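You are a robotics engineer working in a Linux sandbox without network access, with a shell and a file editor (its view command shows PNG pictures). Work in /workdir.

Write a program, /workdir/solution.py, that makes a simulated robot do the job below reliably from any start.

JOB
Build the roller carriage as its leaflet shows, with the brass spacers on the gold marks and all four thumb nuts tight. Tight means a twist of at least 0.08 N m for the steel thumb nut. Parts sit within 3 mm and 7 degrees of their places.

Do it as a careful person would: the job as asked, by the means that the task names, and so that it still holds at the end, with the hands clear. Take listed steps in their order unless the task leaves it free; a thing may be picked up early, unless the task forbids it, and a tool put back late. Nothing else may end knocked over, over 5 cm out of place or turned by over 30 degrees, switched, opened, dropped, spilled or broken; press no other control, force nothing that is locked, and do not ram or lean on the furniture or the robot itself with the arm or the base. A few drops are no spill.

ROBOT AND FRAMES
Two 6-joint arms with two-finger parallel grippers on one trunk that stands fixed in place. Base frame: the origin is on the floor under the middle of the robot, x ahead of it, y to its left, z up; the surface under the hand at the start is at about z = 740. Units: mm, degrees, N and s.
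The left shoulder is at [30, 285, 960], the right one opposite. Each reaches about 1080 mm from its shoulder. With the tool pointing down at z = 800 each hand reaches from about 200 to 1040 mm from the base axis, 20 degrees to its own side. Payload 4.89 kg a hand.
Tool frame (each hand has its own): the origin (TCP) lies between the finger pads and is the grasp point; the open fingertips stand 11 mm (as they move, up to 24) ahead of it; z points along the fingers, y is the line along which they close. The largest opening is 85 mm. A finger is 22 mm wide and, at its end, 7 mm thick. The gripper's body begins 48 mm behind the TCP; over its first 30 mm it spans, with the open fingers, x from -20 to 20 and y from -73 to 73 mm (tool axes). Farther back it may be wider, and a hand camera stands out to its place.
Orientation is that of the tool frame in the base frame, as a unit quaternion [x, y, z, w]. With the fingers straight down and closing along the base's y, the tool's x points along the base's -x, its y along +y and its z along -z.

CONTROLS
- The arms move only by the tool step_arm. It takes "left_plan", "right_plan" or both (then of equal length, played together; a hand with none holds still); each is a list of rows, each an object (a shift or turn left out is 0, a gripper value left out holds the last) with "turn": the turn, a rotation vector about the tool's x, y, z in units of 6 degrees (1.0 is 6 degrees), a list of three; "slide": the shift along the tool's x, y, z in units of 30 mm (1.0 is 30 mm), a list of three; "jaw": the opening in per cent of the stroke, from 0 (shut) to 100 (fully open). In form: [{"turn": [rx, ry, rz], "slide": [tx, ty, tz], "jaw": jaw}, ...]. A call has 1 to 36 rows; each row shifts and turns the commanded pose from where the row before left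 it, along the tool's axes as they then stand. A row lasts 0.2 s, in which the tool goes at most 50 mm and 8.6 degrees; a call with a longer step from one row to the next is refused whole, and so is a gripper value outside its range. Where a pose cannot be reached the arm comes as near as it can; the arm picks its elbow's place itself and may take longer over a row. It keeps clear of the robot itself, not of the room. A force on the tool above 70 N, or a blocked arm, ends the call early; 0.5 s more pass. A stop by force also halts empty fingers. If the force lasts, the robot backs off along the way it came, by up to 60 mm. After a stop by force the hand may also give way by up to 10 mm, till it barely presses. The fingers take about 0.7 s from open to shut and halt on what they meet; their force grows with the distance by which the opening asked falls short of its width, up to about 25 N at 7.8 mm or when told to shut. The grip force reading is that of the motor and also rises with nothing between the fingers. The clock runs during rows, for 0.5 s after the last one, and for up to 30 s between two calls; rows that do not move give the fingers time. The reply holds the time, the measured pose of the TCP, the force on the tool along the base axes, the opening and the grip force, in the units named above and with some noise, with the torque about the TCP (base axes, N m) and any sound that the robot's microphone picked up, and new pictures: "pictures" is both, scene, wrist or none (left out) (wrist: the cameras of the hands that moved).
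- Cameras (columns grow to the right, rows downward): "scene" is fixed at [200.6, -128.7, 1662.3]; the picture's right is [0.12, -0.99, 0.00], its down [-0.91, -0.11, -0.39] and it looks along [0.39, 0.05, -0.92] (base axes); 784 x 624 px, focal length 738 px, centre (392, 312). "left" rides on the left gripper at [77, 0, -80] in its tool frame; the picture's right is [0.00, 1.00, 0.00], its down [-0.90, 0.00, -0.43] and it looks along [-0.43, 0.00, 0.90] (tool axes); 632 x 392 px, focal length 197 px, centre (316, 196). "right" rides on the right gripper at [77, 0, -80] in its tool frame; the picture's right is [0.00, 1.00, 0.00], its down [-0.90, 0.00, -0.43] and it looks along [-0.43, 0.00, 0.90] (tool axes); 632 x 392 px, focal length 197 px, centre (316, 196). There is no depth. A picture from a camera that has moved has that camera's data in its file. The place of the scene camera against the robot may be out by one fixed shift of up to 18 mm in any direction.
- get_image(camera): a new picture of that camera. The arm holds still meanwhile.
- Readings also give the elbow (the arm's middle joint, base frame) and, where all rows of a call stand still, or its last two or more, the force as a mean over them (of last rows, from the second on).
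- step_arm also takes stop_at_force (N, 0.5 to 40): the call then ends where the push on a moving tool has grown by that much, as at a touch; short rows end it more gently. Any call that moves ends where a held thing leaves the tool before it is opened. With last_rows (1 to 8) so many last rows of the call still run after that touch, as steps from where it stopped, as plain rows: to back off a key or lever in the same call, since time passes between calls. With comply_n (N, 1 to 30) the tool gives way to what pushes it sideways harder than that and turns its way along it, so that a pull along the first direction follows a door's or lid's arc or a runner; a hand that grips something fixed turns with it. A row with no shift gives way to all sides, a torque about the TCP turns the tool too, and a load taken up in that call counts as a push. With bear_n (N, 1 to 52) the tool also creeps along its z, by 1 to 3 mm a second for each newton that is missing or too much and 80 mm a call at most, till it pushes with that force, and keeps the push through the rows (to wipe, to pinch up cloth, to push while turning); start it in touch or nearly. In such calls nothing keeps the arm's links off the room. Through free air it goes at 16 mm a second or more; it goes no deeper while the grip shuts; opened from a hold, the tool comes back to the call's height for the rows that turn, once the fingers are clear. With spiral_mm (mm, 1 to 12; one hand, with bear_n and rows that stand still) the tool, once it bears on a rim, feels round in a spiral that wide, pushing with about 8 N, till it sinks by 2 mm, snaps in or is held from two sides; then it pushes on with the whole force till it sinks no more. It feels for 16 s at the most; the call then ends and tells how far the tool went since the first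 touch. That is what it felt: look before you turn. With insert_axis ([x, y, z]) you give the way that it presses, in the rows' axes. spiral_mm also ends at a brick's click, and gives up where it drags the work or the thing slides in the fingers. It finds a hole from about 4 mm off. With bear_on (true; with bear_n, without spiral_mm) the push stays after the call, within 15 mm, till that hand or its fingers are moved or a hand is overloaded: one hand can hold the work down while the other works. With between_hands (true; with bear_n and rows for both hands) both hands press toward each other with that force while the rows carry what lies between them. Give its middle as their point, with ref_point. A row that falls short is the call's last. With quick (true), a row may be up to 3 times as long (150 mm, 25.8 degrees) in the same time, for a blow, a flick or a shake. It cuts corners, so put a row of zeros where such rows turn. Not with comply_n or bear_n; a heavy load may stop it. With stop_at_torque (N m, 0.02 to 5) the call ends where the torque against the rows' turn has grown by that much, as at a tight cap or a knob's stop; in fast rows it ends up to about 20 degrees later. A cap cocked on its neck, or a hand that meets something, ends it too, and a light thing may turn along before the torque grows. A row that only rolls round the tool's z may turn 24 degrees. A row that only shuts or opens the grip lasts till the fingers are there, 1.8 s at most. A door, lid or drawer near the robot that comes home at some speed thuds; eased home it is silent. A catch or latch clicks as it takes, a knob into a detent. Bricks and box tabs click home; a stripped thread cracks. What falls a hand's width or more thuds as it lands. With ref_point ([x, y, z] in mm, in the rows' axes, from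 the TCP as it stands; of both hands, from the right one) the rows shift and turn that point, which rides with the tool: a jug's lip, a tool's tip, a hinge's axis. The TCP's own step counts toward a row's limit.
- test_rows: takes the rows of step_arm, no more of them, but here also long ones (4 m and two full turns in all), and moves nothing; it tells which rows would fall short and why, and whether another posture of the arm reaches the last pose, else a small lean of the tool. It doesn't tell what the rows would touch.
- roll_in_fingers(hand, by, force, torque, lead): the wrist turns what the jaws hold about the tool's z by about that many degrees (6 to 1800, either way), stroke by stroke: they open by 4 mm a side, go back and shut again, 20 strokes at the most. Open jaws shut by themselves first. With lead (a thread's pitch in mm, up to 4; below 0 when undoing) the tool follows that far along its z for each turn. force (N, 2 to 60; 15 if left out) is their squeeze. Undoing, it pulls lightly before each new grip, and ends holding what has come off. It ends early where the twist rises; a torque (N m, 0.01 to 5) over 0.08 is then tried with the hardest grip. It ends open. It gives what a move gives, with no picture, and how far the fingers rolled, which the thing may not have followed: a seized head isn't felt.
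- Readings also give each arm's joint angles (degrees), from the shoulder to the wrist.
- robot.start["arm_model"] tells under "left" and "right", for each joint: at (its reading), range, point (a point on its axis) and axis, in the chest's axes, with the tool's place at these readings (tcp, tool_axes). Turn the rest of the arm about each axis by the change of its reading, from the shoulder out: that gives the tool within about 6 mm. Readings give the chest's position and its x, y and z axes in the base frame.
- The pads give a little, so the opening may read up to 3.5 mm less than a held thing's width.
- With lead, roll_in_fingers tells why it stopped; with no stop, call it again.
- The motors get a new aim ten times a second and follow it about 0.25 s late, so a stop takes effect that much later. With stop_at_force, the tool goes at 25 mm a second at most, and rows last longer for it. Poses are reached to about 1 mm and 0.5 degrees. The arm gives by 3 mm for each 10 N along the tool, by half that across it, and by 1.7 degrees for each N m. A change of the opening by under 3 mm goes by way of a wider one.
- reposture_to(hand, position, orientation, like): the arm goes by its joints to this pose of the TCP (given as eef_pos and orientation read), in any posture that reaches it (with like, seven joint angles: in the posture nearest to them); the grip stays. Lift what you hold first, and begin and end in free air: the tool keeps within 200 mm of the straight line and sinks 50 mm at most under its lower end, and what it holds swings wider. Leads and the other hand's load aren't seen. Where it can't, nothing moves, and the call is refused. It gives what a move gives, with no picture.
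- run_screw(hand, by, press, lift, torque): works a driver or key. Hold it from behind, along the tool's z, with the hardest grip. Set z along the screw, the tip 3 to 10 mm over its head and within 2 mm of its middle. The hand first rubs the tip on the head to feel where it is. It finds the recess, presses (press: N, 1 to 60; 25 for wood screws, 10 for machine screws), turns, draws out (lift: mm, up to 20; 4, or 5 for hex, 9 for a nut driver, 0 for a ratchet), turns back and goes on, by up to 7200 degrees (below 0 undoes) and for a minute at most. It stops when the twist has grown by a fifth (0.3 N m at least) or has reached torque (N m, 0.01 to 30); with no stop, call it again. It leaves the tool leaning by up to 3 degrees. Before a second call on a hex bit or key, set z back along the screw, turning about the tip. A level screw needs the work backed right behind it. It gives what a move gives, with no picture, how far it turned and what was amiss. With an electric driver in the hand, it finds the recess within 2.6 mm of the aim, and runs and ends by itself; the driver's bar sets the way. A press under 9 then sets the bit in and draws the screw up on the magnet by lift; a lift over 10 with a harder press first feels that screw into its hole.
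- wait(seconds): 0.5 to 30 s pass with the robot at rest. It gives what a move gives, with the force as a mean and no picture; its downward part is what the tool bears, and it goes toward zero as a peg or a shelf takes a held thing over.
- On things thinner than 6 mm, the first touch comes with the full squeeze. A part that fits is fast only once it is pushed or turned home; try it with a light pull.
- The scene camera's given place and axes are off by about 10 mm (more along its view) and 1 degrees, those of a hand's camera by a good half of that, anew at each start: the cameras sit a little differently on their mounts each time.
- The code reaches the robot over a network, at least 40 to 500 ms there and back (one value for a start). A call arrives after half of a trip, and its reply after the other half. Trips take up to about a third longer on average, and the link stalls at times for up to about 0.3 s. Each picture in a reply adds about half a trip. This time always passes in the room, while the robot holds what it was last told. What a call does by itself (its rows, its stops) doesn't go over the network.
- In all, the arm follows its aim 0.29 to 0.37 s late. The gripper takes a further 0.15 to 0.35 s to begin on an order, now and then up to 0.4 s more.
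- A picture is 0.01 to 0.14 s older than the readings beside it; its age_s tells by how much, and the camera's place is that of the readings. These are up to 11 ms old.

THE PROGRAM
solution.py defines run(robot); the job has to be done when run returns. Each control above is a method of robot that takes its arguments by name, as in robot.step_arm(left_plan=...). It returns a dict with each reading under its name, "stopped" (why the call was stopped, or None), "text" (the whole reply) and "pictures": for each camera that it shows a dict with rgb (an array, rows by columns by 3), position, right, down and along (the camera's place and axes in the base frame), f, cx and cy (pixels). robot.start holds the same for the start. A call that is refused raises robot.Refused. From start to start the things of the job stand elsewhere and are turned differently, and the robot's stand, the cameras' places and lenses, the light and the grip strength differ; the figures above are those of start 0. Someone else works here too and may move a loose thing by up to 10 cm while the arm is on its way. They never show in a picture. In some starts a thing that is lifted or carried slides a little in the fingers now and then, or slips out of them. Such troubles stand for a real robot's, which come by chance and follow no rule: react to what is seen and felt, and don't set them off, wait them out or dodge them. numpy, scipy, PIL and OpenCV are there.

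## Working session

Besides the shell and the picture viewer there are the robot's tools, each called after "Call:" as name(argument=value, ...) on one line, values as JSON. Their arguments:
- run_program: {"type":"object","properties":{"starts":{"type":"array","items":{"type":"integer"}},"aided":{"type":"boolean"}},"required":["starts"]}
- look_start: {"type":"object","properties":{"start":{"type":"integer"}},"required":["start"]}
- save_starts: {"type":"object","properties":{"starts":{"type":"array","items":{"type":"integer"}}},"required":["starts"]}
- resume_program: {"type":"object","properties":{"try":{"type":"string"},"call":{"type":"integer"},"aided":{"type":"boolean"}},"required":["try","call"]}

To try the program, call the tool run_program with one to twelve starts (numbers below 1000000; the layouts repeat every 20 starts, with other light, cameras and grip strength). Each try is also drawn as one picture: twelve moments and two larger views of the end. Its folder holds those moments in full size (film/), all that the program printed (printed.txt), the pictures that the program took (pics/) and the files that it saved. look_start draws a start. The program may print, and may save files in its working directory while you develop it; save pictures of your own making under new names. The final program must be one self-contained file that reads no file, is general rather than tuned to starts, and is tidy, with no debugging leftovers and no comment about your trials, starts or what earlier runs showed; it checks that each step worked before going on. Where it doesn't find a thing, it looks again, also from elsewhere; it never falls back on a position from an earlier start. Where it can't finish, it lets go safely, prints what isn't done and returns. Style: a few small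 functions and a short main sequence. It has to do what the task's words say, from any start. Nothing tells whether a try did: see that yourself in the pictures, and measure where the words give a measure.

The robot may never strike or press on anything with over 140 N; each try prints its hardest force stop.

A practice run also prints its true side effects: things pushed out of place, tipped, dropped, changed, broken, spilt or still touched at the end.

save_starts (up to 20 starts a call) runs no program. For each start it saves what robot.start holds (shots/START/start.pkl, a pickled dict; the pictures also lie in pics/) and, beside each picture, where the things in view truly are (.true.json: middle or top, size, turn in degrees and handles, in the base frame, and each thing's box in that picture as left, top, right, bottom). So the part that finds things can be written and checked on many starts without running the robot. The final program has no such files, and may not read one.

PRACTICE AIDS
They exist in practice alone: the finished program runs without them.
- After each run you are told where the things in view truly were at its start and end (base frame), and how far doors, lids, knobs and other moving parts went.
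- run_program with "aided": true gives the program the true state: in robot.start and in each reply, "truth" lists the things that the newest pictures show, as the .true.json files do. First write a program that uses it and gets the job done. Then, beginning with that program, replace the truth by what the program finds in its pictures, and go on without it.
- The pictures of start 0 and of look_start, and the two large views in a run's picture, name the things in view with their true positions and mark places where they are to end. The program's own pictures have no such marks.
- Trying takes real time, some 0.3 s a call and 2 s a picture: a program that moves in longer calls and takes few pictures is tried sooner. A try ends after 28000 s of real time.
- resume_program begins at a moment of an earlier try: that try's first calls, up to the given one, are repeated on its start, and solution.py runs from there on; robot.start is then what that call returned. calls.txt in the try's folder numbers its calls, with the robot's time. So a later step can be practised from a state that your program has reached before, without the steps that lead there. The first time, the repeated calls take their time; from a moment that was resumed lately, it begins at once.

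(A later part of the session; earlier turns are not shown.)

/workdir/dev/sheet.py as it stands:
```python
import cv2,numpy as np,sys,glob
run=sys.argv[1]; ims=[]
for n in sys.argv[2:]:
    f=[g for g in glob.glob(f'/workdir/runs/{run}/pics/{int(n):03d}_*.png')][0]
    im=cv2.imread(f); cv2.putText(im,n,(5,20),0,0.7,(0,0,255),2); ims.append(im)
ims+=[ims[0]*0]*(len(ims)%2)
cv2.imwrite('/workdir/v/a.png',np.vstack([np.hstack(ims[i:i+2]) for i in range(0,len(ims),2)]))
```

View /workdir/v/a.png

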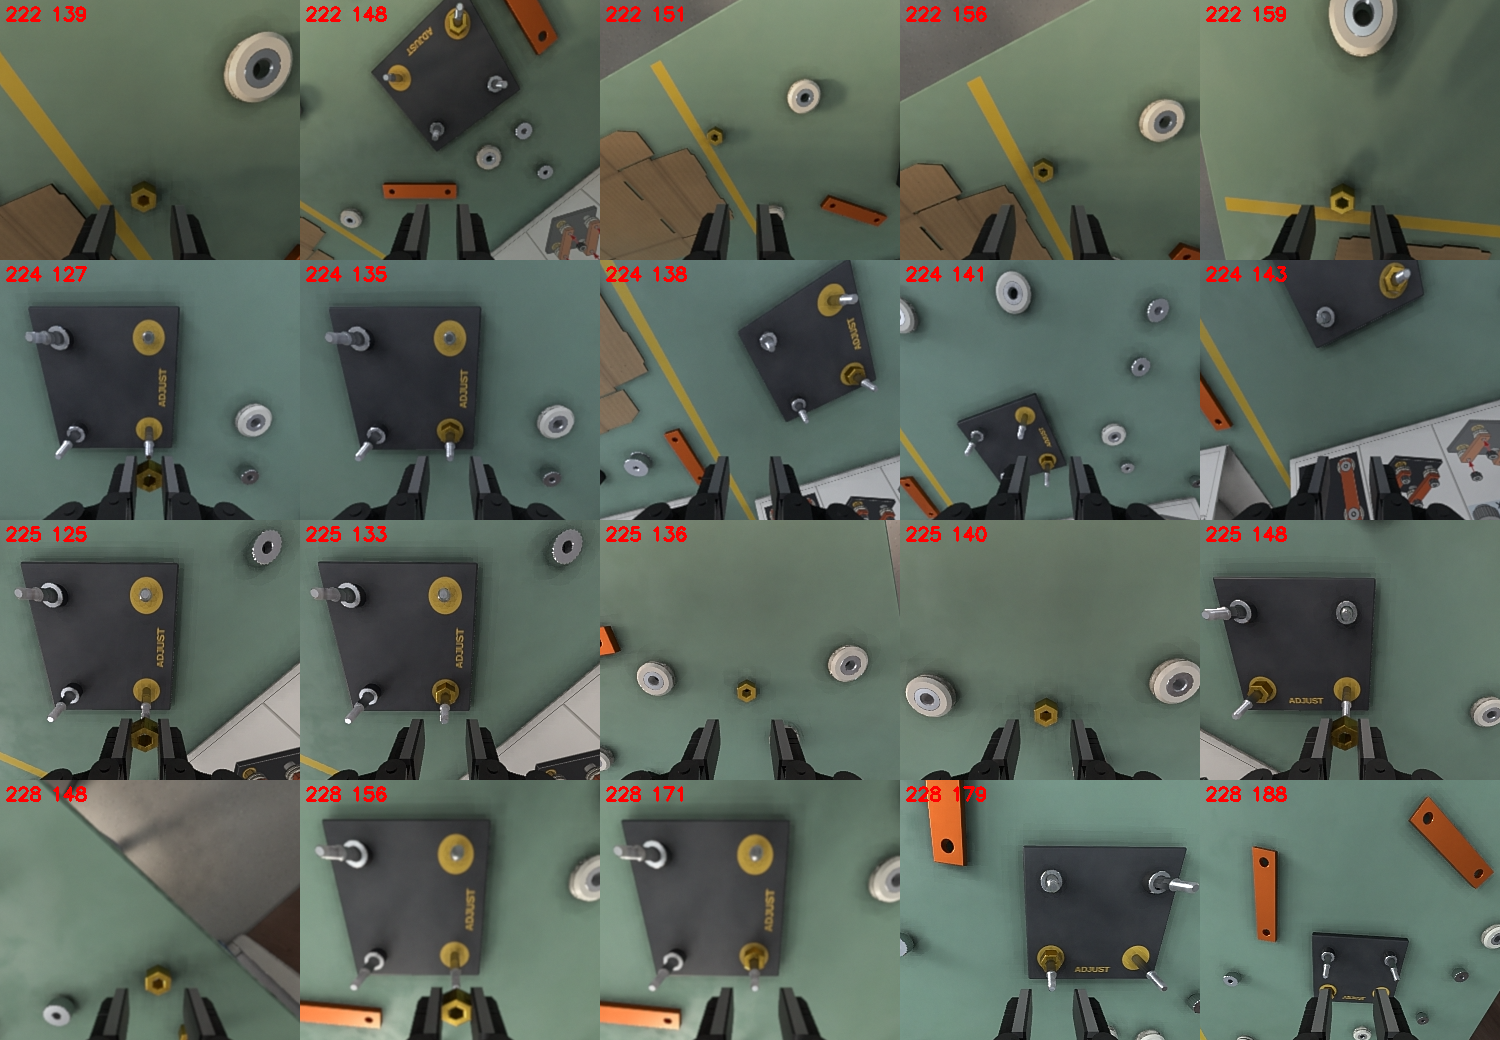

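Call:
run_program(starts=[230,231,232,233,234,235,236,237,238,239])

```text
start 230: the program ran to its end; ended at 1034 s after 534 calls; force stops 0; side effects: none; picture: runs/039_start230/film.png
truly, at the start (base frame, mm): black carriage plate middle [586.0, 6.0, 770.0], turned 158.0 degrees; round spacer middle [611.0, 167.0, 746.0], turned -152.0 degrees; white guide roller middle [388.0, -19.0, 746.0], turned 97.0 degrees; round spacer middle [687.0, 118.0, 746.0], turned -108.0 degrees; white guide roller middle [540.0, 150.0, 746.0], turned -2.0 degrees; brass spacer middle [797.0, -67.0, 746.0], turned -54.0 degrees; white guide roller middle [704.0, -36.0, 746.0], turned 31.0 degrees; brass spacer middle [270.0, 59.0, 746.0], turned -70.0 degrees; white guide roller middle [735.0, 34.0, 746.0], turned -143.0 degrees; orange bridge bar middle [446.0, 96.0, 744.0], turned 165.0 degrees; orange bridge bar middle [485.0, -122.0, 744.0], turned -138.0 degrees; steel thumb nut middle [566.0, 212.0, 747.0], turned -53.0 degrees; steel thumb nut middle [492.0, 254.0, 747.0], turned -66.0 degrees; steel thumb nut middle [664.0, -66.0, 747.0], turned -66.0 degrees; steel thumb nut middle [403.0, 141.0, 747.0], turned 134.0 degrees; roller carriage leaflet middle [747.0, 310.0, 873.0], turned -53.0 degrees
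truly, at the end (base frame, mm): black carriage plate middle [585.0, 6.0, 770.0], turned 157.0 degrees; round spacer middle [600.0, -44.0, 756.0], turned 135.0 degrees; white guide roller middle [538.0, -17.0, 768.0], turned -156.0 degrees; round spacer middle [632.0, 30.0, 756.0], turned -80.0 degrees; white guide roller middle [632.0, 30.0, 768.0], turned 15.0 degrees; brass spacer middle [569.0, 57.0, 756.0], turned -24.0 degrees; white guide roller middle [569.0, 56.0, 768.0], turned 62.0 degrees; white guide roller middle [600.0, -44.0, 768.0], turned 165.0 degrees; orange bridge bar middle [553.0, 20.0, 778.0], turned 157.0 degrees; orange bridge bar middle [616.0, -6.0, 778.0], turned -23.0 degrees; steel thumb nut middle [569.0, 57.0, 790.0], turned -35.0 degrees; steel thumb nut middle [538.0, -17.0, 790.0], turned 31.0 degrees; steel thumb nut middle [632.0, 30.0, 790.0], turned -18.0 degrees; steel thumb nut middle [600.0, -44.0, 790.0], turned 52.0 degrees
truly, parts that move: flat spares box inner wall turns from 90 (shut) to 0 (open) degrees: 0 at the start, 0 to 0 on the way, 0 at the end; flat spares box right front ear turns from 90 (shut) to 0 (open) degrees: -0 at the start, -0 to -0 on the way, -0 at the end; flat spares box left front ear turns from 90 (shut) to 0 (open) degrees: -0 at the start, -0 to -0 on the way, -0 at the end
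Trying again: the guide roller isn't as it was seen before.

start 231: the program ran to its end; ended at 1166 s after 549 calls; force stops 0; side effects: none; picture: runs/039_start231/film.png
truly, at the start (base frame, mm): black carriage plate middle [662.0, 15.0, 770.0], turned -46.0 degrees; round spacer middle [619.0, 184.0, 746.0], turned 23.0 degrees; white guide roller middle [472.0, -87.0, 746.0], turned -109.0 degrees; round spacer middle [530.0, 62.0, 746.0], turned 24.0 degrees; white guide roller middle [538.0, -57.0, 746.0], turned 21.0 degrees; brass spacer middle [936.0, -58.0, 746.0], turned 12.0 degrees; white guide roller middle [782.0, 83.0, 746.0], turned 75.0 degrees; brass spacer middle [628.0, -98.0, 746.0], turned 31.0 degrees; white guide roller middle [730.0, -111.0, 746.0], turned -82.0 degrees; orange bridge bar middle [455.0, 10.0, 744.0], turned 93.0 degrees; orange bridge bar middle [813.0, -176.0, 744.0], turned -53.0 degrees; steel thumb nut middle [736.0, -46.0, 747.0], turned -130.0 degrees; steel thumb nut middle [631.0, 129.0, 747.0], turned 85.0 degrees; steel thumb nut middle [746.0, 115.0, 747.0], turned 124.0 degrees; steel thumb nut middle [589.0, -143.0, 747.0], turned -101.0 degrees; flat spares box inner wall middle [826.0, -261.0, 741.0], turned to 0.0 degrees (shut 90.0, open 0.0)
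truly, at the end (base frame, mm): black carriage plate middle [664.0, 16.0, 770.0], turned -45.0 degrees; round spacer middle [669.0, 68.0, 756.0], turned 18.0 degrees; white guide roller middle [669.0, 68.0, 768.0], turned -64.0 degrees; white guide roller middle [612.0, 12.0, 768.0], turned 116.0 degrees; brass spacer middle [717.0, 20.0, 756.0], turned 75.0 degrees; white guide roller middle [660.0, -36.0, 768.0], turned -1.0 degrees; white guide roller middle [716.0, 20.0, 768.0], turned -57.0 degrees; orange bridge bar middle [641.0, 40.0, 778.0], turned 135.0 degrees; orange bridge bar middle [800.0, -166.0, 751.0], turned -75.0 degrees; steel thumb nut middle [736.0, -46.0, 747.0], turned -130.0 degrees; steel thumb nut middle [631.0, 129.0, 747.0], turned 85.0 degrees; steel thumb nut middle [746.0, 115.0, 747.0], turned 124.0 degrees; steel thumb nut middle [589.0, -143.0, 747.0], turned -101.0 degrees
truly, parts that move: flat spares box inner wall turns from 90 (shut) to 0 (open) degrees: 0 at the start, 0 to 0 on the way, 0 at the end; flat spares box right front ear turns from 90 (shut) to 0 (open) degrees: -0 at the start, -0 to -0 on the way, -0 at the end
Trying again: the part has slipped out of the fingers.
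Trying again: the part has slipped out of the fingers.
Trying again: the fingers missed the bridge bar.
Trying again: the part has slipped out of the fingers.
Trying again: the fingers missed the bridge bar.
Trying again: the fingers missed the bridge bar.
Trying again: the part has slipped out of the fingers.
Trying again: the fingers missed the bridge bar.
Trying again: the part has slipped out of the fingers.
Trying again: the fingers missed the bridge bar.
Trying again: the fingers missed the bridge bar.
Trying again: the part has slipped out of the fingers.
Trying again: the fingers missed the bridge bar.
Stopped: 12 tries with the bridge bar were in vain. Not done: bridge bar, thumb nut, thumb nut, thumb nut, thumb nut.

start 232: the program ran to its end; ended at 984 s after 532 calls; force stops 0; side effects: none; picture: runs/039_start232/film.png
truly, at the start (base frame, mm): black carriage plate middle [575.0, -82.0, 770.0], turned -111.0 degrees; round spacer middle [702.0, 103.0, 746.0], turned 175.0 degrees; white guide roller middle [453.0, -45.0, 746.0], turned 62.0 degrees; round spacer middle [638.0, 125.0, 746.0], turned 117.0 degrees; white guide roller middle [382.0, 89.0, 746.0], turned 15.0 degrees; brass spacer middle [431.0, 111.0, 746.0], turned 74.0 degrees; white guide roller middle [400.0, -144.0, 746.0], turned -60.0 degrees; brass spacer middle [463.0, -151.0, 746.0], turned -32.0 degrees; white guide roller middle [649.0, -204.0, 746.0], turned 143.0 degrees; orange bridge bar middle [542.0, 50.0, 744.0], turned -69.0 degrees; orange bridge bar middle [458.0, -209.0, 744.0], turned -77.0 degrees; steel thumb nut middle [397.0, -7.0, 747.0], turned 128.0 degrees; steel thumb nut middle [326.0, 36.0, 747.0], turned -48.0 degrees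; steel thumb nut middle [510.0, -280.0, 747.0], turned -121.0 degrees; steel thumb nut middle [677.0, -296.0, 747.0], turned 64.0 degrees; flat spares box inner wall middle [450.0, -368.0, 741.0], turned to 0.0 degrees (shut 90.0, open 0.0)
truly, at the end (base frame, mm): black carriage plate middle [576.0, -81.0, 770.0], turned -111.0 degrees; round spacer middle [625.0, -64.0, 756.0], turned -156.0 degrees; white guide roller middle [551.0, -35.0, 768.0], turned 90.0 degrees; round spacer middle [551.0, -35.0, 756.0], turned 144.0 degrees; white guide roller middle [626.0, -64.0, 768.0], turned 29.0 degrees; brass spacer middle [601.0, -128.0, 756.0], turned 8.0 degrees; white guide roller middle [600.0, -128.0, 768.0], turned -122.0 degrees; brass spacer middle [526.0, -99.0, 756.0], turned 69.0 degrees; white guide roller middle [526.0, -98.0, 768.0], turned -77.0 degrees; orange bridge bar middle [563.0, -113.0, 778.0], turned -111.0 degrees; orange bridge bar middle [588.0, -49.0, 778.0], turned -111.0 degrees; steel thumb nut middle [601.0, -128.0, 790.0], turned 56.0 degrees; steel thumb nut middle [526.0, -98.0, 790.0], turned 40.0 degrees; steel thumb nut middle [625.0, -64.0, 790.0], turned -72.0 degrees; steel thumb nut middle [551.0, -35.0, 790.0], turned 63.0 degrees; flat spares box right front ear middle [355.0, -420.0, 741.0], turned to -0.0 degrees (shut 90.0, open 0.0)
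truly, parts that move: flat spares box inner wall turns from 90 (shut) to 0 (open) degrees: 0 at the start, 0 to 0 on the way, 0 at the end; flat spares box left front ear turns from 90 (shut) to 0 (open) degrees: -0 at the start, -0 to -0 on the way, -0 at the end; flat spares box right front ear turns from 90 (shut) to 0 (open) degrees: -0 at the start, -0 to -0 on the way, -0 at the end
Trying again: the guide roller isn't as it was seen before.

start 233: the program ran to its end; ended at 978 s after 534 calls; force stops 0; side effects: none; picture: runs/039_start233/film.png
truly, at the start (base frame, mm): black carriage plate middle [323.0, 33.0, 770.0], turned -10.0 degrees; round spacer middle [354.0, 196.0, 746.0], turned 90.0 degrees; white guide roller middle [474.0, 102.0, 746.0], turned -87.0 degrees; round spacer middle [370.0, -88.0, 746.0], turned -12.0 degrees; white guide roller middle [563.0, -2.0, 746.0], turned 151.0 degrees; brass spacer middle [439.0, -3.0, 746.0], turned 68.0 degrees; white guide roller middle [575.0, -149.0, 746.0], turned 88.0 degrees; brass spacer middle [495.0, -31.0, 746.0], turned -47.0 degrees; white guide roller middle [516.0, -125.0, 746.0], turned 167.0 degrees; orange bridge bar middle [247.0, 191.0, 744.0], turned 145.0 degrees; orange bridge bar middle [354.0, -128.0, 744.0], turned 87.0 degrees; steel thumb nut middle [486.0, 12.0, 747.0], turned 146.0 degrees; steel thumb nut middle [433.0, 46.0, 747.0], turned 150.0 degrees; steel thumb nut middle [220.0, -36.0, 747.0], turned 154.0 degrees; steel thumb nut middle [444.0, 150.0, 747.0], turned -103.0 degrees; pulley middle [530.0, -340.0, 749.0], turned 90.0 degrees
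truly, at the end (base frame, mm): black carriage plate middle [322.0, 32.0, 770.0], turned -9.0 degrees; white guide roller middle [350.0, -12.0, 768.0], turned -145.0 degrees; round spacer middle [283.0, -3.0, 756.0], turned 97.0 degrees; white guide roller middle [361.0, 67.0, 768.0], turned -167.0 degrees; brass spacer middle [362.0, 66.0, 756.0], turned 112.0 degrees; white guide roller middle [283.0, -3.0, 768.0], turned -131.0 degrees; brass spacer middle [350.0, -13.0, 756.0], turned -128.0 degrees; white guide roller middle [294.0, 76.0, 768.0], turned -142.0 degrees; orange bridge bar middle [288.0, 37.0, 778.0], turned 172.0 degrees; orange bridge bar middle [356.0, 27.0, 778.0], turned 172.0 degrees; steel thumb nut middle [282.0, -3.0, 790.0], turned -91.0 degrees; steel thumb nut middle [294.0, 77.0, 790.0], turned -177.0 degrees; steel thumb nut middle [350.0, -13.0, 790.0], turned 66.0 degrees; steel thumb nut middle [362.0, 66.0, 790.0], turned -83.0 degrees; flat spares box middle [350.0, -422.0, 741.0], turned -180.0 degrees; flat spares box right side middle [255.0, -422.0, 741.0], turned to -0.0 degrees (shut 90.0, open 0.0)
truly, parts that move: flat spares box inner wall turns from 90 (shut) to 0 (open) degrees: 0 at the start, 0 to 0 on the way, 0 at the end; flat spares box left front ear turns from 90 (shut) to 0 (open) degrees: -0 at the start, -0 to -0 on the way, -0 at the end; flat spares box front wall turns from 90 (shut) to 0 (open) degrees: -0 at the start, -0 to -0 on the way, -0 at the end; flat spares box right side turns from 90 (shut) to 0 (open) degrees: -0 at the start, -0 to -0 on the way, -0 at the end
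Trying again: the round spacer isn't as it was seen before.

start 234: the program ran to its end; ended at 1010 s after 523 calls; force stops 0; side effects: none; picture: runs/039_start234/film.png
truly, at the start (base frame, mm): black carriage plate middle [567.0, -50.0, 770.0], turned 127.0 degrees; round spacer middle [661.0, 93.0, 746.0], turned -49.0 degrees; white guide roller middle [444.0, 5.0, 746.0], turned 129.0 degrees; round spacer middle [425.0, -138.0, 746.0], turned 153.0 degrees; white guide roller middle [382.0, -114.0, 746.0], turned -132.0 degrees; brass spacer middle [688.0, -145.0, 746.0], turned 134.0 degrees; white guide roller middle [731.0, -251.0, 746.0], turned 143.0 degrees; brass spacer middle [736.0, -31.0, 746.0], turned 0.0 degrees; white guide roller middle [601.0, -174.0, 746.0], turned 96.0 degrees; orange bridge bar middle [580.0, 110.0, 744.0], turned 55.0 degrees; orange bridge bar middle [498.0, -235.0, 744.0], turned -125.0 degrees; steel thumb nut middle [514.0, -181.0, 747.0], turned 130.0 degrees; steel thumb nut middle [484.0, -146.0, 747.0], turned -90.0 degrees; steel thumb nut middle [678.0, 11.0, 747.0], turned 109.0 degrees; steel thumb nut middle [766.0, -178.0, 747.0], turned 3.0 degrees; flat spares box right front ear middle [725.0, -435.0, 741.0], turned to -0.0 degrees (shut 90.0, open 0.0)
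truly, at the end (base frame, mm): black carriage plate middle [566.0, -49.0, 770.0], turned 127.0 degrees; round spacer middle [618.0, -52.0, 756.0], turned -53.0 degrees; white guide roller middle [578.0, 2.0, 768.0], turned 116.0 degrees; round spacer middle [554.0, -100.0, 756.0], turned 60.0 degrees; white guide roller middle [554.0, -100.0, 768.0], turned 144.0 degrees; brass spacer middle [578.0, 2.0, 756.0], turned 126.0 degrees; white guide roller middle [618.0, -52.0, 768.0], turned -151.0 degrees; brass spacer middle [514.0, -45.0, 756.0], turned 126.0 degrees; white guide roller middle [514.0, -46.0, 768.0], turned -158.0 degrees; orange bridge bar middle [587.0, -76.0, 778.0], turned 126.0 degrees; orange bridge bar middle [546.0, -21.0, 778.0], turned -54.0 degrees; steel thumb nut middle [514.0, -45.0, 790.0], turned -129.0 degrees; steel thumb nut middle [619.0, -53.0, 790.0], turned -81.0 degrees; steel thumb nut middle [578.0, 2.0, 790.0], turned 115.0 degrees; steel thumb nut middle [554.0, -100.0, 790.0], turned -70.0 degrees
truly, parts that move: flat spares box right front ear turns from 90 (shut) to 0 (open) degrees: -0 at the start, -0 to -0 on the way, -0 at the end; flat spares box inner wall turns from 90 (shut) to 0 (open) degrees: 0 at the start, 0 to 0 on the way, 0 at the end; flat spares box left front ear turns from 90 (shut) to 0 (open) degrees: -0 at the start, -0 to -0 on the way, -0 at the end

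start 235: the program ran to its end; ended at 1107 s after 541 calls; force stops 0; side effects: none; picture: runs/039_start235/film.png
truly, at the start (base frame, mm): black carriage plate middle [446.0, 59.0, 770.0], turned -50.0 degrees; round spacer middle [672.0, 36.0, 746.0], turned -113.0 degrees; white guide roller middle [588.0, 9.0, 746.0], turned 34.0 degrees; round spacer middle [581.0, -77.0, 746.0], turned 14.0 degrees; white guide roller middle [369.0, 135.0, 746.0], turned -32.0 degrees; brass spacer middle [574.0, 156.0, 746.0], turned -168.0 degrees; white guide roller middle [645.0, -52.0, 746.0], turned 84.0 degrees; brass spacer middle [629.0, -135.0, 746.0], turned -129.0 degrees; white guide roller middle [701.0, -107.0, 746.0], turned -116.0 degrees; orange bridge bar middle [551.0, 286.0, 744.0], turned -83.0 degrees; orange bridge bar middle [841.0, -44.0, 744.0], turned 23.0 degrees; steel thumb nut middle [434.0, 204.0, 747.0], turned 18.0 degrees; steel thumb nut middle [609.0, 54.0, 747.0], turned 45.0 degrees; steel thumb nut middle [700.0, 98.0, 747.0], turned 66.0 degrees; steel thumb nut middle [702.0, -20.0, 747.0], turned 103.0 degrees; flat spares box inner wall middle [756.0, -190.0, 741.0], turned to 0.0 degrees (shut 90.0, open 0.0)
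truly, at the end (base frame, mm): black carriage plate middle [445.0, 58.0, 770.0], turned -50.0 degrees; round spacer middle [454.0, 110.0, 756.0], turned -113.0 degrees; white guide roller middle [454.0, 110.0, 768.0], turned 33.0 degrees; round spacer middle [392.0, 59.0, 756.0], turned 114.0 degrees; white guide roller middle [392.0, 59.0, 768.0], turned 37.0 degrees; brass spacer middle [497.0, 58.0, 756.0], turned -171.0 degrees; white guide roller middle [435.0, 7.0, 768.0], turned 3.0 degrees; brass spacer middle [436.0, 6.0, 756.0], turned 130.0 degrees; white guide roller middle [497.0, 57.0, 768.0], turned -107.0 degrees; orange bridge bar middle [423.0, 84.0, 778.0], turned -51.0 degrees; orange bridge bar middle [466.0, 32.0, 778.0], turned -50.0 degrees; steel thumb nut middle [392.0, 59.0, 790.0], turned 90.0 degrees; steel thumb nut middle [497.0, 57.0, 790.0], turned 47.0 degrees; steel thumb nut middle [454.0, 110.0, 790.0], turned 66.0 degrees; steel thumb nut middle [435.0, 6.0, 790.0], turned 24.0 degrees
truly, parts that move: flat spares box inner wall turns from 90 (shut) to 0 (open) degrees: 0 at the start, 0 to 0 on the way, 0 at the end; flat spares box right front ear turns from 90 (shut) to 0 (open) degrees: -0 at the start, -0 to -0 on the way, -0 at the end

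start 236: the program ran to its end; ended at 1003 s after 537 calls; force stops 0; side effects: none; picture: runs/039_start236/film.png
truly, at the start (base frame, mm): black carriage plate middle [527.0, 74.0, 770.0], turned -45.0 degrees; round spacer middle [646.0, 58.0, 746.0], turned 141.0 degrees; white guide roller middle [378.0, -15.0, 746.0], turned 155.0 degrees; round spacer middle [258.0, 84.0, 746.0], turned 27.0 degrees; white guide roller middle [316.0, 102.0, 746.0], turned -64.0 degrees; brass spacer middle [481.0, 161.0, 746.0], turned -55.0 degrees; white guide roller middle [570.0, -104.0, 746.0], turned -148.0 degrees; brass spacer middle [450.0, -22.0, 746.0], turned 4.0 degrees; white guide roller middle [784.0, -13.0, 746.0], turned 139.0 degrees; orange bridge bar middle [378.0, 81.0, 744.0], turned -54.0 degrees; orange bridge bar middle [620.0, -20.0, 744.0], turned 89.0 degrees; steel thumb nut middle [577.0, 157.0, 747.0], turned -37.0 degrees; steel thumb nut middle [389.0, 213.0, 747.0], turned -111.0 degrees; steel thumb nut middle [521.0, 198.0, 747.0], turned -80.0 degrees; steel thumb nut middle [503.0, -44.0, 747.0], turned 128.0 degrees; roller carriage leaflet middle [739.0, 290.0, 873.0], turned -43.0 degrees
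truly, at the end (base frame, mm): black carriage plate middle [526.0, 75.0, 770.0], turned -45.0 degrees; round spacer middle [474.0, 71.0, 756.0], turned -122.0 degrees; white guide roller middle [530.0, 128.0, 768.0], turned 150.0 degrees; white guide roller middle [474.0, 71.0, 768.0], turned 11.0 degrees; brass spacer middle [578.0, 80.0, 756.0], turned -45.0 degrees; white guide roller middle [522.0, 23.0, 768.0], turned 138.0 degrees; brass spacer middle [522.0, 23.0, 756.0], turned -45.0 degrees; white guide roller middle [578.0, 80.0, 768.0], turned 153.0 degrees; orange bridge bar middle [502.0, 99.0, 778.0], turned -45.0 degrees; orange bridge bar middle [550.0, 52.0, 778.0], turned 135.0 degrees; steel thumb nut middle [530.0, 128.0, 790.0], turned -41.0 degrees; steel thumb nut middle [522.0, 23.0, 790.0], turned 144.0 degrees; steel thumb nut middle [474.0, 71.0, 790.0], turned 4.0 degrees; steel thumb nut middle [578.0, 80.0, 790.0], turned 133.0 degrees
truly, parts that move: flat spares box inner wall turns from 90 (shut) to 0 (open) degrees: 0 at the start, 0 to 0 on the way, 0 at the end; flat spares box right front ear turns from 90 (shut) to 0 (open) degrees: -0 at the start, -0 to -0 on the way, -0 at the end
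Trying again: the brass spacer isn't as it was seen before.

start 237: the program ran to its end; ended at 1073 s after 572 calls; force stops 0; side effects: none; picture: runs/039_start237/film.png
truly, at the start (base frame, mm): black carriage plate middle [688.0, 61.0, 770.0], turned -147.0 degrees; round spacer middle [602.0, 125.0, 746.0], turned -104.0 degrees; white guide roller middle [589.0, 367.0, 746.0], turned 64.0 degrees; round spacer middle [575.0, 171.0, 746.0], turned 150.0 degrees; white guide roller middle [469.0, 186.0, 746.0], turned 28.0 degrees; brass spacer middle [546.0, 215.0, 746.0], turned -94.0 degrees; white guide roller middle [708.0, -110.0, 746.0], turned -99.0 degrees; brass spacer middle [808.0, -50.0, 746.0], turned 137.0 degrees; white guide roller middle [754.0, -37.0, 746.0], turned -165.0 degrees; orange bridge bar middle [607.0, -46.0, 744.0], turned -91.0 degrees; orange bridge bar middle [596.0, -158.0, 744.0], turned 59.0 degrees; steel thumb nut middle [765.0, 126.0, 747.0], turned 127.0 degrees; steel thumb nut middle [602.0, 252.0, 747.0], turned -75.0 degrees; steel thumb nut middle [461.0, 71.0, 747.0], turned -164.0 degrees; steel thumb nut middle [830.0, 40.0, 747.0], turned 68.0 degrees; flat spares box right front ear middle [760.0, -258.0, 741.0], turned to -0.0 degrees (shut 90.0, open 0.0)
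truly, at the end (base frame, mm): black carriage plate middle [687.0, 61.0, 770.0], turned -146.0 degrees; white guide roller middle [681.0, 8.0, 768.0], turned -42.0 degrees; white guide roller middle [637.0, 75.0, 768.0], turned 92.0 degrees; white guide roller middle [738.0, 46.0, 768.0], turned -96.0 degrees; white guide roller middle [694.0, 113.0, 768.0], turned -161.0 degrees; orange bridge bar middle [659.0, 42.0, 778.0], turned 33.0 degrees; orange bridge bar middle [716.0, 79.0, 778.0], turned -146.0 degrees; steel thumb nut middle [681.0, 8.0, 790.0], turned 79.0 degrees; steel thumb nut middle [693.0, 113.0, 790.0], turned -92.0 degrees; steel thumb nut middle [637.0, 75.0, 790.0], turned -91.0 degrees; steel thumb nut middle [738.0, 46.0, 790.0], turned 42.0 degrees
truly, parts that move: flat spares box right front ear turns from 90 (shut) to 0 (open) degrees: -0 at the start, -0 to -0 on the way, -0 at the end; flat spares box inner wall turns from 90 (shut) to 0 (open) degrees: 0 at the start, 0 to 0 on the way, 0 at the end; flat spares box left front ear turns from 90 (shut) to 0 (open) degrees: -0 at the start, -0 to -0 on the way, -0 at the end

start 238: the program ran to its end; ended at 938 s after 517 calls; force stops 0; side effects: none; picture: runs/039_start238/film.png
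truly, at the start (base frame, mm): black carriage plate middle [643.0, 32.0, 770.0], turned -51.0 degrees; round spacer middle [743.0, -96.0, 746.0], turned -146.0 degrees; white guide roller middle [536.0, 69.0, 746.0], turned -75.0 degrees; round spacer middle [754.0, 103.0, 746.0], turned 119.0 degrees; white guide roller middle [548.0, -66.0, 746.0], turned 71.0 degrees; brass spacer middle [844.0, -13.0, 746.0], turned 20.0 degrees; white guide roller middle [687.0, -107.0, 746.0], turned -151.0 degrees; brass spacer middle [443.0, -39.0, 746.0], turned -12.0 degrees; white guide roller middle [825.0, -68.0, 746.0], turned 0.0 degrees; orange bridge bar middle [478.0, 22.0, 744.0], turned 54.0 degrees; orange bridge bar middle [631.0, -175.0, 744.0], turned 62.0 degrees; steel thumb nut middle [510.0, 134.0, 747.0], turned -87.0 degrees; steel thumb nut middle [693.0, 118.0, 747.0], turned 57.0 degrees; steel thumb nut middle [872.0, -162.0, 747.0], turned -23.0 degrees; steel thumb nut middle [610.0, 147.0, 747.0], turned -56.0 degrees; flat spares box inner wall middle [826.0, -261.0, 741.0], turned to 0.0 degrees (shut 90.0, open 0.0)
truly, at the end (base frame, mm): black carriage plate middle [642.0, 32.0, 770.0], turned -51.0 degrees; round spacer middle [589.0, 32.0, 756.0], turned -33.0 degrees; white guide roller middle [651.0, 83.0, 768.0], turned -56.0 degrees; round spacer middle [651.0, 83.0, 756.0], turned 118.0 degrees; white guide roller middle [694.0, 31.0, 768.0], turned 71.0 degrees; white guide roller middle [632.0, -20.0, 768.0], turned 128.0 degrees; brass spacer middle [694.0, 31.0, 756.0], turned 10.0 degrees; white guide roller middle [589.0, 33.0, 768.0], turned 110.0 degrees; orange bridge bar middle [663.0, 5.0, 778.0], turned 129.0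 degrees; orange bridge bar middle [620.0, 58.0, 778.0], turned 130.0 degrees; steel thumb nut middle [589.0, 32.0, 790.0], turned -6.0 degrees; steel thumb nut middle [632.0, -20.0, 790.0], turned -64.0 degrees; steel thumb nut middle [651.0, 83.0, 790.0], turned -12.0 degrees; steel thumb nut middle [694.0, 31.0, 790.0], turned -66.0 degrees
truly, parts that move: flat spares box inner wall turns from 90 (shut) to 0 (open) degrees: 0 at the start, 0 to 0 on the way, 0 at the end; flat spares box left front ear turns from 90 (shut) to 0 (open) degrees: -0 at the start, -0 to -0 on the way, -0 at the end

start 239: the program ran to its end; ended at 1294 s after 632 calls; force stops 0; side effects: none; picture: runs/039_start239/film.png
truly, at the start (base frame, mm): black carriage plate middle [579.0, 1.0, 770.0], turned 131.0 degrees; round spacer middle [509.0, -287.0, 746.0], turned 26.0 degrees; white guide roller middle [361.0, -108.0, 746.0], turned 155.0 degrees; round spacer middle [730.0, -83.0, 746.0], turned -132.0 degrees; white guide roller middle [316.0, 12.0, 746.0], turned -174.0 degrees; brass spacer middle [698.0, -134.0, 746.0], turned 161.0 degrees; white guide roller middle [666.0, -65.0, 746.0], turned 139.0 degrees; brass spacer middle [768.0, -113.0, 746.0], turned -66.0 degrees; white guide roller middle [472.0, -123.0, 746.0], turned 73.0 degrees; orange bridge bar middle [383.0, -54.0, 744.0], turned -133.0 degrees; orange bridge bar middle [579.0, -184.0, 744.0], turned 51.0 degrees; steel thumb nut middle [451.0, 57.0, 747.0], turned -84.0 degrees; steel thumb nut middle [629.0, -142.0, 747.0], turned 81.0 degrees; steel thumb nut middle [475.0, 101.0, 747.0], turned -123.0 degrees; steel thumb nut middle [565.0, -241.0, 747.0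], turned -56.0 degrees; roller carriage leaflet middle [781.0, 197.0, 873.0], turned -35.0 degrees
truly, at the end (base frame, mm): black carriage plate middle [579.0, 3.0, 770.0], turned 131.0 degrees; white guide roller middle [571.0, -49.0, 768.0], turned 56.0 degrees; round spacer middle [632.0, 3.0, 756.0], turned -122.0 degrees; white guide roller middle [631.0, 3.0, 768.0], turned 167.0 degrees; brass spacer middle [587.0, 55.0, 756.0], turned -170.0 degrees; white guide roller middle [587.0, 54.0, 768.0], turned 150.0 degrees; brass spacer middle [527.0, 3.0, 756.0], turned 11.0 degrees; white guide roller middle [527.0, 3.0, 768.0], turned 164.0 degrees; orange bridge bar middle [601.0, -23.0, 778.0], turned 131.0 degrees; orange bridge bar middle [557.0, 29.0, 778.0], turned 131.0 degrees; steel thumb nut middle [587.0, 55.0, 790.0], turned -94.0 degrees; steel thumb nut middle [632.0, 3.0, 790.0], turned 91.0 degrees; steel thumb nut middle [571.0, -49.0, 790.0], turned 144.0 degrees; steel thumb nut middle [527.0, 3.0, 790.0], turned 55.0 degrees
truly, parts that move: flat spares box right front ear turns from 90 (shut) to 0 (open) degrees: -0 at the start, -0 to -0 on the way, -0 at the end; flat spares box inner wall turns from 90 (shut) to 0 (open) degrees: 0 at the start, 0 to 0 on the way, 0 at the end; door lever turns from 0 (shut) to 40 (open) degrees: -0 at the start, -0 to -0 on the way, -0 at the end; flat spares box left front ear turns from 90 (shut) to 0 (open) degrees: -0 at the start, -0 to -0 on the way, -0 at the end
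Trying again: the thumb nut doesn't get tight.
```

```bash
cd /workdir && ls runs/039_start231/pics | grep png | tail -75 | tr '\n' ' '; echo; ls runs/039_start239/pics | grep png | tail -32 | tr '\n' ' '
```

```text
314_right.png 318_right.png 326_right.png 330_right.png 332_right.png 343_right.png 346_right.png 349_right.png 351_right.png 361_right.png 364_right.png 367_right.png 377_right.png 380_right.png 384_right.png 386_right.png 395_right.png 399_right.png 401_right.png 410_right.png 412_right.png 415_right.png 417_right.png 419_right.png 421_right.png 423_right.png 426_right.png 428_right.png 434_left.png 436_left.png 438_left.png 440_left.png 442_left.png 445_left.png 447_left.png 449_left.png 452_left.png 454_left.png 457_left.png 460_left.png 466_right.png 468_right.png 478_right.png 481_right.png 485_right.png 487_right.png 496_right.png 499_right.png 502_right.png 512_right.png 515_right.png 518_right.png 520_right.png 530_right.png 533_right.png 535_right.png 544_right.png 546_right.png 549_right.png 551_right.png 553_right.png 555_right.png 557_right.png 559_right.png 561_right.png 567_left.png 569_left.png 572_left.png 575_left.png 580_right.png 582_right.png 593_right.png 596_right.png 599_right.png 601_right.png 
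260_right.png 269_right.png 273_right.png 276_right.png 283_right.png 291_right.png 294_right.png 297_right.png 305_right.png 312_right.png 316_right.png 325_right.png 328_right.png 336_right.png 343_right.png 347_right.png 394_right.png 397_right.png 405_right.png 414_right.png 418_right.png 492_right.png 559_right.png 562_right.png 570_right.png 577_right.png 581_right.png 627_right.png 630_right.png 637_right.png 644_right.png 648_right.png 
```

View /workdir/runs/039_start231/film.png

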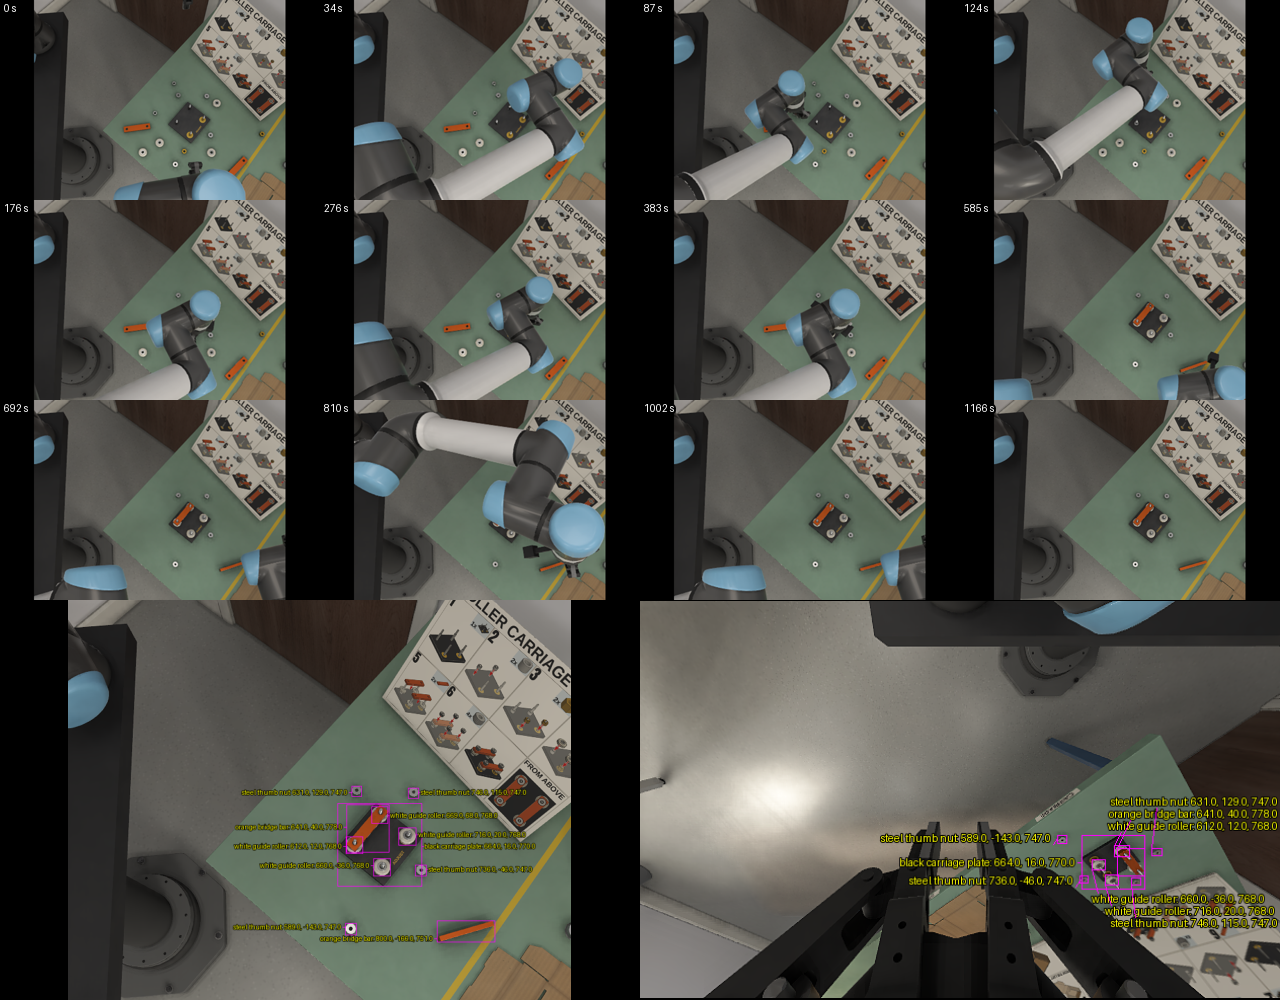

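```bash
cd /workdir && python3 dev/sheet.py 039_start231 318 326 332 343 351 367 && cat dev/x_stage.py dev/x_foot.py
```

```text
# practice only: lay parts down gently in awkward places, then let the program find them
_PLANS = [
    {1: ((0, 66), 0), 7: ((62, 0), 0), 8: ((0, 5), 0, 70), 9: ((75, 0), 0), 13: ((34, 5), 0)},
    {3: ((34, 24), 0), 6: ((-34, 18), 0), 7: ((0, -68), 0), 8: ((0, 85), 0, 20), 9: ((66, 5), 0, 30), 12: ((48, -10), 0), 13: ((0, 42), 0)}]
_line_up = line_up
def line_up(work, hand, step):
    plan = _S.setdefault('plan', _PLANS[_WHICH(work)])
    if len(work.mounted) not in plan: return _line_up(work, hand, step)
    place, turns, *ang = plan.pop(len(work.mounted)); start = hand.taken_at[:2]
    _say('STAGE', step.kind.name, place, turns); print('STAGE', _S['call'], step.kind.name, place, turns)
    part = Sighting(start, 0, 0, None, step.kind, turns=turns)
    if turns:
        set_right(work, hand, part); work.trails[step.kind].pop()
        if not work.trails[step.kind]: del work.trails[step.kind]
        if place is not None:
            hand.look(); t = min((t for t in _S['truth'] if step.kind.name in t['name']), key=lambda t: distance(t['centre'], hand.at))
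            hand.open_to(step.kind.width + 16)
            hand.move(pose(t['centre'], hand.aim[2], hand.aim[3])); hand.lower_to(work.bench_z + 2, step=3); hand.grip(step.kind, True); hand.rise_to(work.bench_z + TRAVEL)
    if place is not None:
        xy = work.on_plate(np.array(place, float))
        yaws = work.plate.yaw + (np.array([90]) if step.kind is BAR else np.arange(0, 180, 15)) + (90 if step.kind is BAR else 0)
        pts = np.array([(x, s * (step.kind.width / 2 + y)) for x in range(-14, 15, 4) for y in range(0, 16, 3) for s in (-1, 1)])
        yaw = min(yaws, key=lambda y: heights(work.solids(), xy + turned(pts, y)).sum())
        if step.kind is BAR: yaw = work.plate.yaw + 90 + sum(ang)
        hand.travel(pose(xy, work.bench_z + TRAVEL, hand.facing(xy) + wrapped(yaw - hand.facing(xy), 180)), step=30)
        hand.lower_to(work.bench_z + 2, step=3); hand.shift(z=1); hand.release(8); hand.rise_to(work.bench_z + TRAVEL)
    hand.open_to(0); hand.look()
    hand.lost_along = np.linspace(start, hand.at[:2], 12)
    _say('STAGED'); raise Trouble('staged')
_insist = insist
def insist(action, work, step, tries):
    try: _insist(action, work, step, 5)
    except Failure as e: print('FAILURE', _S['call'], e)
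_WHICH = lambda work: int(work.plate.xy[0] > 600)

# practice only: lay parts down gently by the leaflet, then let the program find them
_PLAN = {0: ((60, -14), 1), 1: ((255, 25), 1), 2: ((-150, -14), 1), 3: ((120, -14), 0), 4: ((-60, -19), 0)}
_line_up = line_up
def line_up(work, hand, step):
    if len(work.mounted) not in _PLAN: return _line_up(work, hand, step)
    place, turns = _PLAN.pop(len(work.mounted)); start = hand.taken_at[:2]
    lf = [t for v in _VIEWS for t in v['truth'] if t['name'] == 'roller carriage leaflet'][-1]
    _say('STAGE', step.kind.name, place, turns, lf); print('STAGE', _S['call'], step.kind.name, lf['centre'], lf['yaw'])
    if turns:
        set_right(work, hand, Sighting(start, 0, 0, None, step.kind, turns=turns)); work.trails[step.kind].pop()
        if not work.trails[step.kind]: del work.trails[step.kind]
        hand.look(); t = min((t for t in _S['truth'] if step.kind.name in t['name']), key=lambda t: distance(t['centre'], hand.at))
        hand.open_to(step.kind.width + 16); f = hand.facing(hand.aim)
        hand.move(pose(t['centre'], hand.aim[2], f + wrapped(hand.aim[3] + 90 - f, 180))); hand.lower_to(work.bench_z + 2, step=3); hand.grip(step.kind, True); hand.rise_to(work.bench_z + TRAVEL)
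    for back in (-60, 0):
        xy = lf['centre'][:2] + turned((place[0], place[1] - 96 + back), lf['yaw'])
        hand.travel(hand.reaching(xy, work.bench_z + TRAVEL, lf['yaw'] + 90), step=20)
    hand.lower_to(work.bench_z + 2, step=3); hand.shift(z=1); hand.release(8); hand.rise_to(work.bench_z + 140)
    hand.open_to(0); hand.look()
    hand.lost_along = np.linspace(start, work.plate.xy + (0, -100), 12)
    _say('STAGED', work.past_leaflets(xy)); raise Trouble('staged')
_insist = insist
def insist(action, work, step, tries):
    if len(work.mounted) >= 5: raise Failure("enough")
    try: _insist(action, work, step, 6)
    except Failure as e: print('FAILURE', _S['call'], e)
```

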